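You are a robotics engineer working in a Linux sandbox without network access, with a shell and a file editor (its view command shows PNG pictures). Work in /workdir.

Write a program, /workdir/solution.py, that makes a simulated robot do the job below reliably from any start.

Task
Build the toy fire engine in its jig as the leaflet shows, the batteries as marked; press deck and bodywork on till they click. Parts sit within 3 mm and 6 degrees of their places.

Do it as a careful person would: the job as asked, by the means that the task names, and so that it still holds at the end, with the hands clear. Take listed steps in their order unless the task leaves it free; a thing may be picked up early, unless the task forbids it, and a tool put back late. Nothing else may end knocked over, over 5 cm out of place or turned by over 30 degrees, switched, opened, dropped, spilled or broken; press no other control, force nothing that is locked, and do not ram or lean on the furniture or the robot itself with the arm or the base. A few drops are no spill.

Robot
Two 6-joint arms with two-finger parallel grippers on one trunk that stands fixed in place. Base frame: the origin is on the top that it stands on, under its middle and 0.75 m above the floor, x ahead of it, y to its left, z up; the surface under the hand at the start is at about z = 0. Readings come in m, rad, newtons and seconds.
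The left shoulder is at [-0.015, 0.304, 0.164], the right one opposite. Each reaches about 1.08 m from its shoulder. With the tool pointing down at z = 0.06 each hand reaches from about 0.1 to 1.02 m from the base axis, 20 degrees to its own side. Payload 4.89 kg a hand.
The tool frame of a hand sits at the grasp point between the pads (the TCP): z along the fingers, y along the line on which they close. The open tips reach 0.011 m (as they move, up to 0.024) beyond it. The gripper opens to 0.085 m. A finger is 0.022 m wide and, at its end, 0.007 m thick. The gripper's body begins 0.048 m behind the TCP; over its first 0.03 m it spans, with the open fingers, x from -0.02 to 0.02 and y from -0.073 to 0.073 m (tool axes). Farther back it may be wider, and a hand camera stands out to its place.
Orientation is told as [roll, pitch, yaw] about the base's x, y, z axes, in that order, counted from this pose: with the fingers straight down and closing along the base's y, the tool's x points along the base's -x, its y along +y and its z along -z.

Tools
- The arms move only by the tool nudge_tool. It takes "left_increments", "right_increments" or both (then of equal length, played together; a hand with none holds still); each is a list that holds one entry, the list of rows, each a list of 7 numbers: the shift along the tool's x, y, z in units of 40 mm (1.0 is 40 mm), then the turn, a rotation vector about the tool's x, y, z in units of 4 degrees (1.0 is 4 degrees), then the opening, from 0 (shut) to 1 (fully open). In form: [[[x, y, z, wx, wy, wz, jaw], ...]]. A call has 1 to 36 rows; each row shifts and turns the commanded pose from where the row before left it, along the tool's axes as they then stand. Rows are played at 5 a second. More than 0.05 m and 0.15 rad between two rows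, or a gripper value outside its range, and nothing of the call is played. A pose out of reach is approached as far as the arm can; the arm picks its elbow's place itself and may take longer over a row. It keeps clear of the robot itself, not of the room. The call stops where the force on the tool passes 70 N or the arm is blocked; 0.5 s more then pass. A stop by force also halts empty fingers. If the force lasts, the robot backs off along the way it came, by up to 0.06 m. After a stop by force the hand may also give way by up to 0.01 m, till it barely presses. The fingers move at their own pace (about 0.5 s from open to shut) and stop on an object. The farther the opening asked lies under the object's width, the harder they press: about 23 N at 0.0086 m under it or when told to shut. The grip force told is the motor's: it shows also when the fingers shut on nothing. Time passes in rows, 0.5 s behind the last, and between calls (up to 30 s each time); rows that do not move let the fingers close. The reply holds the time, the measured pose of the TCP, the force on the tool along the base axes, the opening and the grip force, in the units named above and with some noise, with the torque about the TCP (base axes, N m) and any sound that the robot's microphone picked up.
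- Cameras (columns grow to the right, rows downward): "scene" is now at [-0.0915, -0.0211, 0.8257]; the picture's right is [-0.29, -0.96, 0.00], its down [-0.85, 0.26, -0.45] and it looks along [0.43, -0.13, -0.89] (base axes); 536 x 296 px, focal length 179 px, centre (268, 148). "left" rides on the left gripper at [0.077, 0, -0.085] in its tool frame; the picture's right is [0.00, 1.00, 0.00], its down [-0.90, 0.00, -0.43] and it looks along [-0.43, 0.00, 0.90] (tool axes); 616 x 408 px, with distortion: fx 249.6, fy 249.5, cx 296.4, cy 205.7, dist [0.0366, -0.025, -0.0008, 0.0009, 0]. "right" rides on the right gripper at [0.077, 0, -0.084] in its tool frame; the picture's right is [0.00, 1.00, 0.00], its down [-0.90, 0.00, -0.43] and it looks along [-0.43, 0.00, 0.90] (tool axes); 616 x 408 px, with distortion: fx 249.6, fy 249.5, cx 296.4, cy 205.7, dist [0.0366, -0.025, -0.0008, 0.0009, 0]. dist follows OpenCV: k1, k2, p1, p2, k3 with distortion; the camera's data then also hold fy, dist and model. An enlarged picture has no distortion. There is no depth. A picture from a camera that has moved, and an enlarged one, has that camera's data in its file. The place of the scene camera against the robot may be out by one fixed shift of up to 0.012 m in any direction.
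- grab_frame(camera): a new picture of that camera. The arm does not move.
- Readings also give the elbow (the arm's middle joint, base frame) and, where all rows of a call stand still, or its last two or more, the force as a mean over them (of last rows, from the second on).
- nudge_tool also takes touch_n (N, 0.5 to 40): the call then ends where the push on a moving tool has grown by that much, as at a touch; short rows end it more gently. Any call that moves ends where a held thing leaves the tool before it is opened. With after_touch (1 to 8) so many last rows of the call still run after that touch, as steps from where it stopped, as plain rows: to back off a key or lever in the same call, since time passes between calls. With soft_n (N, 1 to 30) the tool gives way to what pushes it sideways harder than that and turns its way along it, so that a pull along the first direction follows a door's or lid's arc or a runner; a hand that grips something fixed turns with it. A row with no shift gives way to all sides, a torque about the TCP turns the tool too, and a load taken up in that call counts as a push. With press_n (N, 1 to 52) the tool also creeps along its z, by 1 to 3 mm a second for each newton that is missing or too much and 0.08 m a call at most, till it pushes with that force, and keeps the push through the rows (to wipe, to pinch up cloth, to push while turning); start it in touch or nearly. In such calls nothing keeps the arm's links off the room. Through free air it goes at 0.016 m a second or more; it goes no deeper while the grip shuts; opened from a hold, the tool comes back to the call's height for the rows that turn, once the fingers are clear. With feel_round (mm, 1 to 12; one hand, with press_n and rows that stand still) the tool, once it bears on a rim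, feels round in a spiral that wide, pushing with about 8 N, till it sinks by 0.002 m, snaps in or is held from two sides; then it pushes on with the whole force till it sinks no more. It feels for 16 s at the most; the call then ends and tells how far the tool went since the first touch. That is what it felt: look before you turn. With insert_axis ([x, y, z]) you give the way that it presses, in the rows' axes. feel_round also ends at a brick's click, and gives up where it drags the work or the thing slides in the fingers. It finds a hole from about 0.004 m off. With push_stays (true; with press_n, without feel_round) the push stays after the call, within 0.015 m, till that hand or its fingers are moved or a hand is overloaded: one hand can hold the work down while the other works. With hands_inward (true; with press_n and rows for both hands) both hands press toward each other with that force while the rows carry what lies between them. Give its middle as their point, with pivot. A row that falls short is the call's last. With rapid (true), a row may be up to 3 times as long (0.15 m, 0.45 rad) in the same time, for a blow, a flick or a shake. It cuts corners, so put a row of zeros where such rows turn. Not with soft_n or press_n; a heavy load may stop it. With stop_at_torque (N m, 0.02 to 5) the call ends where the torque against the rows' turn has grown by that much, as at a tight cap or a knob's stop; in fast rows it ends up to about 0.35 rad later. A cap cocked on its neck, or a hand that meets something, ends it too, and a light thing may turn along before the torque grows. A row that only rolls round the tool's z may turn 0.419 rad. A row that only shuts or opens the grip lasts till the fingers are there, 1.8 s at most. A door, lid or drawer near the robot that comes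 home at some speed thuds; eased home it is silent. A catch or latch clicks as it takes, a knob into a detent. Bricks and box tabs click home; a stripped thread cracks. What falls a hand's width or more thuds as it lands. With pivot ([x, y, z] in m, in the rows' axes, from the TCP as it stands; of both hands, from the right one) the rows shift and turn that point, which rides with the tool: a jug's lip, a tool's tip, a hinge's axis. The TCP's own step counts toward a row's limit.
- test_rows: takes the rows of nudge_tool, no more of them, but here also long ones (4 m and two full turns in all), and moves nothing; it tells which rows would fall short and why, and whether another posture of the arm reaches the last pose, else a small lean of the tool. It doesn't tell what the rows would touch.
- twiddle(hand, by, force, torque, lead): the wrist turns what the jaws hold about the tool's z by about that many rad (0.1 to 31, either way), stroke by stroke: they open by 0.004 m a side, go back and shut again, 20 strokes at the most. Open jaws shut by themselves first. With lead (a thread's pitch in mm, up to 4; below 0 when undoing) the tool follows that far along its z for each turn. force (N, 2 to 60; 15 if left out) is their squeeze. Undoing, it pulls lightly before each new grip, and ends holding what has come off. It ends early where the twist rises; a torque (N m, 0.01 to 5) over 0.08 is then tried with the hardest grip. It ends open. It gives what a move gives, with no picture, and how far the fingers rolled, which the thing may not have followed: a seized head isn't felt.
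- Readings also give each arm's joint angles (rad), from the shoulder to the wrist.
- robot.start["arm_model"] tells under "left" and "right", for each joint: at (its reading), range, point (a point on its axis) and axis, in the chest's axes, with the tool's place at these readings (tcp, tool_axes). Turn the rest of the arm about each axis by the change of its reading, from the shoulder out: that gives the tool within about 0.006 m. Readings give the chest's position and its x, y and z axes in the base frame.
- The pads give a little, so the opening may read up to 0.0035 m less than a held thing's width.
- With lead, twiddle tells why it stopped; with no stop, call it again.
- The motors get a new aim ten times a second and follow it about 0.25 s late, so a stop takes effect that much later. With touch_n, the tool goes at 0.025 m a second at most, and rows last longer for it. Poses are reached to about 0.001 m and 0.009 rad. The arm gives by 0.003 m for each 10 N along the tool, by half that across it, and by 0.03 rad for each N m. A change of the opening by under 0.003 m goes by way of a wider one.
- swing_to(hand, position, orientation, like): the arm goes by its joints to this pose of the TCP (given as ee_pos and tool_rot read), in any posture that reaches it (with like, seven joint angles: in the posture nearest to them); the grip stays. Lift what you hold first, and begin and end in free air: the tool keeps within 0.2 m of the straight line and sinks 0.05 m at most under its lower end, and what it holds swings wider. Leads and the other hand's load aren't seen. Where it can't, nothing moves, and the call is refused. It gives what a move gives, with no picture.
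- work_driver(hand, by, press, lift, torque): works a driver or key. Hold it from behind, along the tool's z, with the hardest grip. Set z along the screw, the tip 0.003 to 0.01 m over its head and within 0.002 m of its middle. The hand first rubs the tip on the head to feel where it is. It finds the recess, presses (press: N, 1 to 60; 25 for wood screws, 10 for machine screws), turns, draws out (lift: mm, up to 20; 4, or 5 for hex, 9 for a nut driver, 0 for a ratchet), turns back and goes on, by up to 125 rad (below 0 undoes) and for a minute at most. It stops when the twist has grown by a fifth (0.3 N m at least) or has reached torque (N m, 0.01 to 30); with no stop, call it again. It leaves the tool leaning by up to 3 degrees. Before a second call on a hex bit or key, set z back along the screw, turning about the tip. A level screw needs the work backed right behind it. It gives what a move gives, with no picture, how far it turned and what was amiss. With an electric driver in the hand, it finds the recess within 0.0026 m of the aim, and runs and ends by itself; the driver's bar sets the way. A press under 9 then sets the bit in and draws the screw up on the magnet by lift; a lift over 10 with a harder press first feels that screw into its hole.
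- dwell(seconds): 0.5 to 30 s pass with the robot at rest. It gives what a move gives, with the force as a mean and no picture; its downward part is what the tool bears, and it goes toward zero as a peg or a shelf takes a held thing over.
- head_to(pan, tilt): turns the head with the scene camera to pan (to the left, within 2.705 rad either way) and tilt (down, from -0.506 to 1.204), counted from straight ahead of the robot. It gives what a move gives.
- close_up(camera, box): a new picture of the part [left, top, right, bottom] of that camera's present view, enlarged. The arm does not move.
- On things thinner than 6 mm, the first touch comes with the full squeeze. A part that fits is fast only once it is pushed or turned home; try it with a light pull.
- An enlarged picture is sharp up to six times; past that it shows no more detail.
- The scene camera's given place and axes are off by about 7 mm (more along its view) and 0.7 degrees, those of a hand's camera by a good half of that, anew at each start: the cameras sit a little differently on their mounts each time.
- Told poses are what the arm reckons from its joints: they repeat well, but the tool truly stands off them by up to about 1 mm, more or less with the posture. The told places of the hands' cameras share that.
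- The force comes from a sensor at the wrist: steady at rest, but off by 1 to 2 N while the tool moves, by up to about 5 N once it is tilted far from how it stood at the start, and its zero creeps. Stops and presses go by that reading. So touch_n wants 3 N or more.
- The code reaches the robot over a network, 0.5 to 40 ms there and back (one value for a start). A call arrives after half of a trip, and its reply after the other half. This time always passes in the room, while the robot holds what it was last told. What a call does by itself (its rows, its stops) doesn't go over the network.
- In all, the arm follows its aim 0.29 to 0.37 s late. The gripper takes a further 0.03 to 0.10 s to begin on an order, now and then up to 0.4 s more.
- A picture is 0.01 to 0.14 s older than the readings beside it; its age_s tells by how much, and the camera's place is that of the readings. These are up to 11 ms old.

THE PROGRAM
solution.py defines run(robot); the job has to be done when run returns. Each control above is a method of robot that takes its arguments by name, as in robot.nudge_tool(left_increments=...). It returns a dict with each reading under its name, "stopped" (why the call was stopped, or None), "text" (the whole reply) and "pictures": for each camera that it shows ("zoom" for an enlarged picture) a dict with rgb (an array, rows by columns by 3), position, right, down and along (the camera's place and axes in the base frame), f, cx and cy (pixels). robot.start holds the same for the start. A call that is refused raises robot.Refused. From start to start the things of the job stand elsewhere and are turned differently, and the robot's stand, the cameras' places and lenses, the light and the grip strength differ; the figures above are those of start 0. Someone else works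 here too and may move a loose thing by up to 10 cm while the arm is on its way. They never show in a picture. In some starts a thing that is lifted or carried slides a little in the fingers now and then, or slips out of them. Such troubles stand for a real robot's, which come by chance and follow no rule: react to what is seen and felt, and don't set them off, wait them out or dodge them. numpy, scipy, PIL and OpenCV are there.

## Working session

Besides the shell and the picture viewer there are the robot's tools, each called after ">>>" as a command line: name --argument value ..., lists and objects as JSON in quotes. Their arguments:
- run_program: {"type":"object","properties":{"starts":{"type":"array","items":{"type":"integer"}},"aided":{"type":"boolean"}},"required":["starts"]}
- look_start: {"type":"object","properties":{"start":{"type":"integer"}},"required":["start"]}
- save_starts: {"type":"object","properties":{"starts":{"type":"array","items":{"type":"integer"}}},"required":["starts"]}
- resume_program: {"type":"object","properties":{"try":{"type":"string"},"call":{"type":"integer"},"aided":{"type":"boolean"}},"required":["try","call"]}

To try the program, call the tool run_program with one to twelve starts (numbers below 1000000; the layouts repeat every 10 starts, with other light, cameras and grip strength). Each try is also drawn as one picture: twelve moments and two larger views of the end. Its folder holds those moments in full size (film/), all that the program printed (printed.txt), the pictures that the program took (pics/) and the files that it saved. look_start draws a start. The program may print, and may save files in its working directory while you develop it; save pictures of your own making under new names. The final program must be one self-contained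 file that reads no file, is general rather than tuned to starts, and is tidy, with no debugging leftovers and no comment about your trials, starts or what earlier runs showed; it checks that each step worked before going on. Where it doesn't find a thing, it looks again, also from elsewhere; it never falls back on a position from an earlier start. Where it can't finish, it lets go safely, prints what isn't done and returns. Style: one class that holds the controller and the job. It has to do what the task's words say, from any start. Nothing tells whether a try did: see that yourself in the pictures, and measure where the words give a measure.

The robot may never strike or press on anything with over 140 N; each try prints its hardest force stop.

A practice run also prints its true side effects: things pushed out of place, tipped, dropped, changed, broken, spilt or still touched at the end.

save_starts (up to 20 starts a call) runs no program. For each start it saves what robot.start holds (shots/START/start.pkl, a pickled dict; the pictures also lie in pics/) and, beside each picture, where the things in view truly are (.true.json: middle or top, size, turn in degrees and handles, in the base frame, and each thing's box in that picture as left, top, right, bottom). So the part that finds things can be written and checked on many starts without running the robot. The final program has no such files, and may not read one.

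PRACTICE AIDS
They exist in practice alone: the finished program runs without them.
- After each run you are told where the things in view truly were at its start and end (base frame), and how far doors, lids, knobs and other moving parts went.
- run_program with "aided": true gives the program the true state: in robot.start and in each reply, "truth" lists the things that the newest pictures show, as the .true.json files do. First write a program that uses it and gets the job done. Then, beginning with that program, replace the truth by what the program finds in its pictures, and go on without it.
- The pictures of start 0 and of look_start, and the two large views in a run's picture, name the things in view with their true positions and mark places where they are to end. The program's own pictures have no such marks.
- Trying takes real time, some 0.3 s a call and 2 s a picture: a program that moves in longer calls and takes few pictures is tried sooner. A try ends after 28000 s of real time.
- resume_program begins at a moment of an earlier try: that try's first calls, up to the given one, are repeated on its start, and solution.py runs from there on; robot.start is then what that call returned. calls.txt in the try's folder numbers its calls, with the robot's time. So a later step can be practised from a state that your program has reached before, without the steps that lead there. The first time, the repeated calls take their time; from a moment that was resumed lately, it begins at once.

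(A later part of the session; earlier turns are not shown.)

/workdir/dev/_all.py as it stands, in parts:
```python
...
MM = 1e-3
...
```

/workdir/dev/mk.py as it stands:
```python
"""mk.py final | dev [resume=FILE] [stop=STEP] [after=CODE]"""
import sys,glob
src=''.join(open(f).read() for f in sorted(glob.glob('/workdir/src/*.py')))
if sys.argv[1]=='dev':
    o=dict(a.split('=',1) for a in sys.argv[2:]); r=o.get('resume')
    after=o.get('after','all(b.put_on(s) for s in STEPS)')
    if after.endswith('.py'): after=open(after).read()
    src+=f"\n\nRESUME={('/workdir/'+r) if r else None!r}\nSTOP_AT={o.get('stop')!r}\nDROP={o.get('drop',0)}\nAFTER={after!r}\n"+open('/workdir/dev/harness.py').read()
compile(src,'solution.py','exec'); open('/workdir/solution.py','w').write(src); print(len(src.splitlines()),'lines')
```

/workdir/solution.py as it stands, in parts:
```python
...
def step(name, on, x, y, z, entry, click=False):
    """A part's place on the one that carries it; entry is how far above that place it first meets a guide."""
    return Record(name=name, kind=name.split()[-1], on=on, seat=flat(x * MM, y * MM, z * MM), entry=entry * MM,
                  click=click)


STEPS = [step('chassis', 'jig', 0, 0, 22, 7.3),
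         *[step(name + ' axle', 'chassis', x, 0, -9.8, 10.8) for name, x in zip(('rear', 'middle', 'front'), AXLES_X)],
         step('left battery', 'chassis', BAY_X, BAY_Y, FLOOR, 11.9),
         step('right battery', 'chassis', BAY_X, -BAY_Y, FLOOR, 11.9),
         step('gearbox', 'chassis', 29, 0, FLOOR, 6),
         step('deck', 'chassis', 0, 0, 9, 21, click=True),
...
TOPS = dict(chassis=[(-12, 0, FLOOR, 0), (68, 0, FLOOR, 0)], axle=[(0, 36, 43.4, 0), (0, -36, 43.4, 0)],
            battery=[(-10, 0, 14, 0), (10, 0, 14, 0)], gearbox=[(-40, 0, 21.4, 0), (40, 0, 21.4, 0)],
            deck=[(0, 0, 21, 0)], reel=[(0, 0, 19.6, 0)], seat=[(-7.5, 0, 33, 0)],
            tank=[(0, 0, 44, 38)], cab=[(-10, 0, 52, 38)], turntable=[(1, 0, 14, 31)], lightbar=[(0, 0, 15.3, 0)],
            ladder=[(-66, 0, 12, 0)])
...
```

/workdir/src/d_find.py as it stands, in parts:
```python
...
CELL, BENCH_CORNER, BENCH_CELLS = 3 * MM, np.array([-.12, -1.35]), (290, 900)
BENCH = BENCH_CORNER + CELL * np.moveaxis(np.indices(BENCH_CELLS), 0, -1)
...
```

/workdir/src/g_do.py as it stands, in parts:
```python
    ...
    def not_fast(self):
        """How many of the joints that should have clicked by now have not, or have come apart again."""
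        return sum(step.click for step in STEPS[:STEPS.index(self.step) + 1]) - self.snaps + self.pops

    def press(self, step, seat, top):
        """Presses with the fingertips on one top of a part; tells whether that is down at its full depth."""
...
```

```bash
cd /workdir && grep -n "def fixtures" -A48 src/d_find.py && grep -n "def finish" -A40 src/*.py && grep -n "def press" -A45 src/g_do.py
```

```text
278:def fixtures(views, known, zone):
279-    """What stands on the bench besides the known things, as one shape; and the cells that are free of it."""
280-    bare, vacant, brown, cream, filled = np.zeros((5, *BENCH_CELLS), bool)
281-    for view in views:
282-        mine = silhouette(view, known)
283-        bare |= from_above(view, view.shares['mat']) > .5
284-        vacant |= from_above(view, np.maximum(view.shares['mat'], mine)) > .5
285-        brown |= from_above(view, view.shares['brown']) > .5
286-        cream |= from_above(view, view.shares['cream'] * (1 - silhouette(view, known, (CREAM, YELLOW, HOSE)))) > .5
287-        filled |= from_above(view, sum(view.shares.values()) * (1 - mine)) > .5
288-    rests = smoothed(smoothed(cream & ~bare, cv2.MORPH_CLOSE, 9), cv2.MORPH_OPEN, 7)
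289-    vacant &= ~rests
290-    solids, x, y = [], BENCH[:, 0, 0] / MM, BENCH[0, :, 1] / MM
291-    behind = np.zeros(BENCH_CELLS, bool)
292-    for column in range(0, BENCH_CELLS[1], 6):
293-        strip = np.s_[column:column + 6]
294-        blocked = np.convolve(vacant[:, strip].mean(1) < .7, np.ones(15))[14:] > 14
295-        row = np.argmax((blocked & (x > 500)) | (x > 690))
296-        behind[row - 2:, strip] = True
297-        lean = 0 if brown[row:row + 8, strip].mean() > .3 else 60
298-        solids.append(block(x[row], 800, y[column], y[column] + 18, 0, 270 if lean else 160, (lean, 0, 0, 0),
299-                            269 if lean else 0))
300-    things = smoothed((filled | rests) & ~vacant & ~behind & zone, cv2.MORPH_OPEN, 4)
301-    count, labels = cv2.connectedComponents(things.astype(np.uint8))
302-    for label in range(1, count):
303-        outline = cv2.convexHull(np.float32(BENCH[labels == label] / MM))[:, 0]
304-        top = 7.8 if rests[labels == label].mean() > .4 else 45
305-        solids.append(np.array([(*corner, z) for corner in outline for z in (0, top)], float))
306-    return shape((GREY, solids)), smoothed(vacant, cv2.MORPH_CLOSE, 4)
src/g_do.py:285:    def finish(self, part):
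src/g_do.py-286-        """Makes sure that a part left at its place sits there and, where it should, has clicked home."""
src/g_do.py-287-        step = self.step
src/g_do.py-288-        part.pose = self.seat_of(step)
src/g_do.py-289-        place = self.check(part)
src/g_do.py-290-        seen = place is not None and (step.name in self.clicked or not step.click)
src/g_do.py-291-        heard = step.click and self.not_fast() <= 0
src/g_do.py-292-        if not (seen or heard or all(self.press(step, part.pose, top) for top in TOPS[step.kind])):
src/g_do.py-293-            self.find_again(part)
src/g_do.py-294-            return False
src/g_do.py-295-        self.forget(part)
src/g_do.py-296-        self.built[step.name] = Record(kind=step.kind, pose=self.seat_of(step, flat()) if place is None else place)
src/g_do.py-297-        self.secure()
src/g_do.py-298-        return True
src/g_do.py-299-
src/g_do.py-300-    def put_on(self, step):
src/g_do.py-301-        """Does one step of the leaflet; tells whether it worked."""
src/g_do.py-302-        self.step, surveys = step, 0
src/g_do.py-303-        if step.kind == 'battery' and not self.plus_forward and not self.read_marks():
src/g_do.py-304-            return False
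src/g_do.py-305-        for _ in range(14):
src/g_do.py-306-            fallen_in = [part for part in self.lying(step.kind) for alike, _ in ALIKE.get(step.kind, [(flat(), 0)])
src/g_do.py-307-                         if misplaced(SHAPES[step.kind], part.pose @ alike, self.seat_of(step)) < 4 * MM]
src/g_do.py-308-            if fallen_in and self.finish(fallen_in[0]):
src/g_do.py-309-                return True
src/g_do.py-310-            parts = self.lying(step.kind)
src/g_do.py-311-            plan = min(filter(None, map(self.direct_plan, parts)), key=lambda plan: plan.cost, default=None)
src/g_do.py-312-            if plan:
src/g_do.py-313-                if self.fit_in(plan) and self.finish(plan.part):
src/g_do.py-314-                    return True
src/g_do.py-315-            elif not (any(map(self.relay, parts)) or any(map(self.make_room, parts))):
src/g_do.py-316-                surveys += 1
src/g_do.py-317-                if surveys > 2:
src/g_do.py-318-                    break
src/g_do.py-319-                self.survey()
src/g_do.py-320-        return False
src/g_do.py-321-
src/g_do.py-322-    def secure(self):
src/g_do.py-323-        """While a joint is not fast, presses on each part with a catch in turn: only a push on the part itself
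src/g_do.py-324-        clicks it home."""
src/g_do.py-325-        for step in [step for step in STEPS[::-1] if step.click and step.name in self.built] * 2:
191:    def press(self, step, seat, top):
192-        """Presses with the fingertips on one top of a part; tells whether that is down at its full depth."""
193-        x, y, z, opening = top
194-        spots = [(grip.cost + .3 * norm(seat @ grip.hold - self.aim[hand]) + 2 * (hand != self.active), hand,
195-                  seat @ grip.hold) for grip in grips(opening, z, (x,), (y,), (0, 90), 30) for hand in SIDE]
196-        for _, hand, spot in sorted(spots, key=lambda entry: entry[0]):
197-            if (arm_allows(hand, [spot], opening) and limbs_clear(hand, [spot], self.room(hand))
198-                    and shaft_gap(raised(spot, 3 * MM), opening, .04, self.room(hand)) > MM
199-                    and self.travel(hand, backed(spot, .05), opening)):
200-                spot = self.jig_for.get(hand, self.jig) @ inv(self.jig) @ spot
201-                self.move(hand, backed(spot, 15 * MM), touch_n=5)
202-                proud = self.push(hand, step, spot)
203-                self.move(hand, backed(spot, .05), still=1)
204-                return -3 * MM < proud < 1.5 * MM
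205-        return False
206-
207-    def check(self, part):
208-        """Measures from two sides how the step's part sits; gives its pose in the jig, or None where it seems amiss."""
209-        body, seat = SHAPES[part.kind], part.pose
210-        views = self.look_round(moved(seat, body.corners), 2)
211-        for view in views:
212-            view.camera = self.jig @ inv(self.engine_in(view, [(body, seat)])) @ view.camera
213-        spin = 0 if part.kind == 'axle' else .05
214-        found = [fit(views, body, start, (3 * MM, 3 * MM, 3 * MM, .05, spin, .05), self.assembly(),
215-                     pose(middle_of(body, flat()))) for start in (seat, *rungs_off(part.kind, seat))]
216-        place, quality = ranked(found, views, body, self.assembly())[0]
217-        if quality < .27 or misplaced(body, seat, place) > 3.5 * MM:
218-            return None
219-        error = inv(seat) @ place
220-        share = .5 if part.kind == 'turntable' else .7      # the play of the ladder's holes takes up the rest
221-        return inv(self.jig) @ seat @ flat(*.7 * error[:2, 3], 0, share * yaw_of(error))
222-
223-    def read_marks(self):
224-        """Reads which end of each battery bay bears the plus; tells whether that was clear."""
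225-        chassis = self.jig @ self.built['chassis'].pose
226-        bays = moved(chassis, block(BAY_X - 28, BAY_X + 28, -26, 26, 0, 16) * MM)
227-        for hand, slant, turn in itertools.product(self.hands_for(bays[0]), (0, .25, -.25, .5), (0, 1.5, -1.5)):
228-            toward = np.arctan2(*(bays.mean(0) - base_of(hand))[1::-1])
229-            if not self.take_stand(hand, viewpoint(bays.mean(0), .2, yaw_of(self.aim[hand]) + turn, slant, toward)):
230-                continue
231-            view = self.close_up(hand, bays, 15 * MM)
232-            place, _ = fit([view], SHAPES['chassis'], chassis, (2 * MM, 2 * MM, MM, 0, 0, .01), self.assembly()[:1])
233-
234-            def upright_bar(x, y):
235-                """How bright it is where a plus has its second bar."""
236-                pixels = project(view, moved(place, np.array([[(x, y - 3, FLOOR), (x, y + 3, FLOOR)]]) * MM))
```

```bash
cd /workdir && cat dev/fx2.py && cmp solution.py final_v5.py && echo same
```

```text
__name__='x'; exec(open('/workdir/dev/why4.py').read())
import re,os
def survey_views(d):
    L=open(d+'/log.txt').read().split('\n'); end=[i for i,l in enumerate(L) if l.startswith('== prepare')][0]
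    start=[i for i,l in enumerate(L) if l.startswith('  calibrate')][0]
    V=[]
    for l in L[start:end]:
        m=re.match(r'(\d+) grab_frame',l)
        if m:
            P=pickle.load(open(f'{d}/pic_{int(m[1]):03d}.pkl','rb')); f=FireEngineBuilder(Record(start=P['now']))
            robot=[link for arm in SIDE for link in arm_scene(arm,f.tool(arm),f.width(arm))]+[(MAST,flat())]
            V.append(sorted_by_hues(as_view(P['pic'],P['mount'] if P['mount'] is not None else flat(),robot)))
    return V
def draw_map(b,V,fx):
    im=np.zeros((*BENCH_CELLS,3),np.float32); w=np.zeros(BENCH_CELLS,np.float32)+1e-6
    for v in V:
        k=from_above(v,sum(v.shares.values())); im+=from_above(v,v.rgb)*k[...,None]; w+=k
    im=np.ascontiguousarray((im/w[...,None]).clip(0,255).astype(np.uint8)[...,::-1])
    for s in fx.solids:
        if s.corners[:,2].max()<.1:
            c=cv2.convexHull(np.round((s.corners[:,:2]-BENCH_CORNER)[:,::-1]/CELL).astype(np.int32)); cv2.polylines(im,[c],True,(255,0,255) if s.corners[:,2].max()>.01 else (255,255,0),1)
    j=int((b.jig[1,3]-BENCH_CORNER[1])/CELL); return im[:250,max(j-230,0):max(j-230,0)+460]
def low(fx): return [(np.round(s.corners.min(0)[:2]/MM).astype(int).tolist(),np.round(s.corners.max(0)/MM).astype(int).tolist()) for s in fx.solids if .01<s.corners[:,2].max()<.1]
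if sys.argv[1]=='list':
    for d in sorted(glob.glob('/workdir/runs/0[345]*_start*')):
        st=sorted(glob.glob(d+'/state_*.pkl'))
        if not st or int(st[0][-7:-4])>130: continue
        b=load(st[0]); y=b.jig[1,3]/MM
        bad=[(a,c) for a,c in low(b.fixed) if c[0]>-40 and a[1]<y+560 and c[1]>y-560]
        print(os.path.basename(d),round(y),bad)
else:
    ims=[]
    for d in sys.argv[2:]:
        d='/workdir/runs/'+d; b=load(sorted(glob.glob(d+'/state_*.pkl'))[0]); V=survey_views(d); fx,_=fixtures(V,b.things(),b.zone())
        im=draw_map(b,V,fx); im=cv2.copyMakeBorder(im,0,0,0,460-im.shape[1],0); cv2.putText(im,d[-12:],(2,245),0,.4,(0,255,255),1); ims.append(im)
    while len(ims)%3: ims.append(ims[0]*0)
    cv2.imwrite('/tmp/m.png',np.vstack([np.hstack(ims[i:i+3]) for i in range(0,len(ims),3)]))
same
```

```bash
cd /workdir && python - <<'E'
p='src/d_find.py'; s=open(p).read()
old="""        outline = cv2.convexHull(np.float32(BENCH[labels == label] / MM))[:, 0]
        top = 7.8 if rests[labels == label].mean() > .4 else 45
        solids.append(np.array([(*corner, z) for corner in outline for z in (0, top)], float))
"""
new="""        cells = labels == label
        outline = cv2.convexHull(np.float32(BENCH[cells] / MM))[:, 0]
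        hollow = cv2.contourArea(outline) - cells.sum() * (CELL / MM) ** 2
        top = 7.8 if rests[cells].mean() > .4 else 45
        if top < 10 or hollow < 4000:      # a wide hollow shape is the floor round a corner of the bench
            solids.append(np.array([(*corner, z) for corner in outline for z in (0, top)], float))
"""
assert old in s
open(p,'w').write(s.replace(old,new))
E
ls runs | tail -30; python dev/fx2.py draw 052_start251 041_start211 052_start250 052_start256 2>&1 | tail; sed -n 135,190p src/g_do.py; sed -n 322,350p src/g_do.py
```

```text
046_start239
047_start240
047_start241
047_start242
047_start243
047_start244
047_start245
047_start246
047_start247
047_start248
047_start249
048_start245
049_start231
050_start231
051_start235
051_start245
051_start250
051_start251
051_start252
051_start253
051_start254
051_start255
051_start256
051_start257
051_start258
051_start259
052_start250
052_start251
052_start256
state_000.pkl
        sunk = (middle_of(body, held) - middle_of(body, slid))[2]
        if better > max(quality + .03, .3) and misplaced(body, held, slid) > 2 * MM and (sunk > -MM or disc):
            held = raised(slid, min(sunk, 0))
        elif quality > .25:
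            held = held if disc else between(held, level, np.clip(norm((level - held)[:3, 3]) / MM - .8, 0, 1))
        else:
            return None
        if disc:        # the long ladder magnifies every degree that it is turned
            turned, clear = fit([view], body, slid, (.5 * MM, .5 * MM, 2 * MM, .005, 0, .1), others)
            held = held @ flat(yaw=yaw_of(inv(held) @ turned) * (clear > max(quality, .35)))
        plan.hold = inv(held) @ tool
        return self.seat_of(self.step, self.engine_in(view, [(body, held)])) @ plan.hold

    def push(self, hand, step, aim):
        """Pushes the step's part down to this pose of the tool, harder each time, till it clicks or, where it has
        no catch, is there; gives how far above that pose the tool ends. A part with a catch is crept up on, and
        spared hard pushes once it has clicked, since those undo the joint beneath it."""
        before = self.snaps
        self.move(hand, raised(aim, 6 * MM), touch_n=5, step=.002)
        for force in (3, 5, 7, 11, 17, 26) if step.click else (5, 10):
            self.move(hand, raised(aim, -(2 + force / 2) * MM), touch_n=force, step=.0005 if step.click else .002)
            proud = self.tool(hand)[2, 3] - aim[2, 3]
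            if self.snaps > before:
                self.clicked.add(step.name)
                break
            if (force >= 7 and (step.name in self.clicked or abs(proud) > 3 * MM)) if step.click else proud < 2 * MM:
                break
        return proud

    def ease_on(self, hand, step, aim):
        """Like push, but ends short of the click: clicking in the grip, the ladder would tug the turntable off."""
        for force in (3, 6):
            self.move(hand, raised(aim, 2 * MM), touch_n=force, step=.001, still=1)
        return self.tool(hand)[2, 3] - aim[2, 3] - MM

    def set_in(self, plan):
        """Lowers the held part into its place, lined up anew for each attempt; tells whether it went all the way."""
        hand, step, before, above = plan.hand, self.step, self.snaps, self.aim[plan.hand]
        lower = self.ease_on if step.kind == 'ladder' else self.push
        enough = max(2.5 * MM, step.entry / 3 * (not step.click))
        for shift in ((0, 0), (0, 0), (1.3, 0), (-1.3, 0), (0, 1.3), (0, -1.3), (2.6, 0), (-2.6, 0)):
            put = self.line_up(plan)
            if put is None or not self.holds(plan):
                break
            aim = shifted(put, self.jig[:3, :2] @ shift * MM)
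            self.move(hand, raised(aim, step.entry + 3 * MM), still=1, touch_n=6)
            if lower(hand, step, aim) < enough or self.snaps > before or not self.holds(plan):
                return True
            self.move(hand, raised(aim, step.entry + 5 * MM), touch_n=12)
            self.move(hand, above, still=2)
        return False

    def not_fast(self):
        """How many of the joints that should have clicked by now have not, or have come apart again."""
        return sum(step.click for step in STEPS[:STEPS.index(self.step) + 1]) - self.snaps + self.pops

    def secure(self):
        """While a joint is not fast, presses on each part with a catch in turn: only a push on the part itself
        clicks it home."""
        for step in [step for step in STEPS[::-1] if step.click and step.name in self.built] * 2:
            top = REELS_TOP if step.kind == 'deck' and 'tank' in self.built else TOPS[step.kind][0]
            if self.not_fast() > 0:
                self.press(step, self.jig @ self.built[step.name].pose, top)

    def withdraw(self):
        """Sets down what the hand at work may still hold, and takes it up and away from the engine."""
        hand = self.active
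        if hand and self.width(hand) > 3 and self.now[hand + '_grasp_force'] > 5:
            self.move(hand, raised(self.aim[hand], -self.aim[hand][2, 3]), step=.005, touch_n=4)
            self.set_jaw(hand, self.width(hand) + RELEASE)
            self.move(hand, backed(self.aim[hand], .08))
        if hand and not self.travel(hand, aside(hand, .35)):
            self.move(hand, raised(self.aim[hand], .1), touch_n=10)

    def build(self):
        try:
            if self.find_jig():
                self.survey()
                self.prepare()
                all(map(self.put_on, STEPS))
        except self.robot.Refused as refusal:
            print('The robot refused:', refusal)
        self.withdraw()
        left = [step.name for step in STEPS if step.name not in self.built]
        if left:
```

View /tmp/m.png

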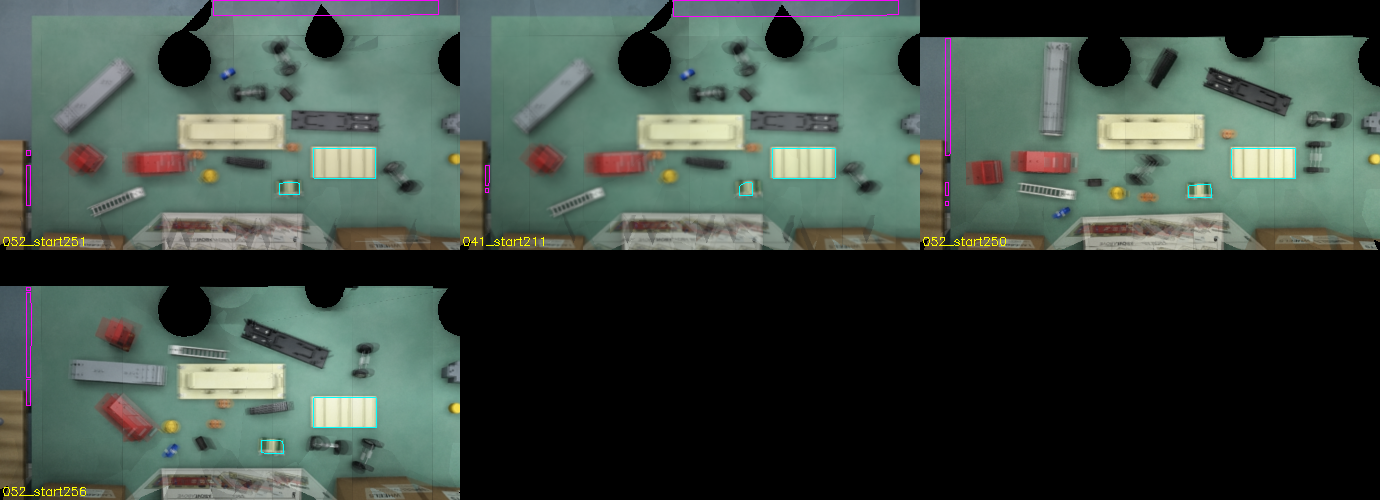

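```bash
cd /workdir && python - <<'E'
p='src/g_do.py'; s=open(p).read()
old="""        heard = step.click and self.not_fast() <= 0
        if not (seen or heard or all(self.press(step, part.pose, top) for top in TOPS[step.kind])):
"""
new="""        if not (seen or self.heard() or all(self.press(step, part.pose, top) for top in TOPS[step.kind])
                or self.heard()):
"""
assert old in s
s=s.replace(old,new)
old="""        return sum(step.click for step in STEPS[:STEPS.index(self.step) + 1]) - self.snaps + self.pops
"""
new=old+'''
    def heard(self):
        """Whether the step's part has a catch, and this and all the earlier ones were heard to click."""
        return self.step.click and self.not_fast() <= 0
'''
assert old in s
s=s.replace(old,new)
open(p,'w').write(s)
E
grep -n "\.heard\b" src/*.py; python dev/mk.py final && cp solution.py final_v6.py && cp -r src src_bak14 && awk 'length>120' solution.py | wc -l && wc -l solution.py && python -m pyflakes solution.py 2>&1 | head; python -c "import solution" && diff final_v5.py final_v6.py
```

```text
src/g_do.py:295:        if not (seen or self.heard() or all(self.press(step, part.pose, top) for top in TOPS[step.kind])
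src/g_do.py:296:                or self.heard()):
1987 lines
0
1987 solution.py
python3.13: No module named pyflakes
811,813c811,816
<         outline = cv2.convexHull(np.float32(BENCH[labels == label] / MM))[:, 0]
<         top = 7.8 if rests[labels == label].mean() > .4 else 45
<         solids.append(np.array([(*corner, z) for corner in outline for z in (0, top)], float))
---
>         cells = labels == label
>         outline = cv2.convexHull(np.float32(BENCH[cells] / MM))[:, 0]
>         hollow = cv2.contourArea(outline) - cells.sum() * (CELL / MM) ** 2
>         top = 7.8 if rests[cells].mean() > .4 else 45
>         if top < 10 or hollow < 4000:      # a wide hollow shape is the floor round a corner of the bench
>             solids.append(np.array([(*corner, z) for corner in outline for z in (0, top)], float))
1813a1817,1820
>     def heard(self):
>         """Whether the step's part has a catch, and this and all the earlier ones were heard to click."""
>         return self.step.click and self.not_fast() <= 0
> 
1914,1915c1921,1922
<         heard = step.click and self.not_fast() <= 0
<         if not (seen or heard or all(self.press(step, part.pose, top) for top in TOPS[step.kind])):
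---
>         if not (seen or self.heard() or all(self.press(step, part.pose, top) for top in TOPS[step.kind])
>                 or self.heard()):
```

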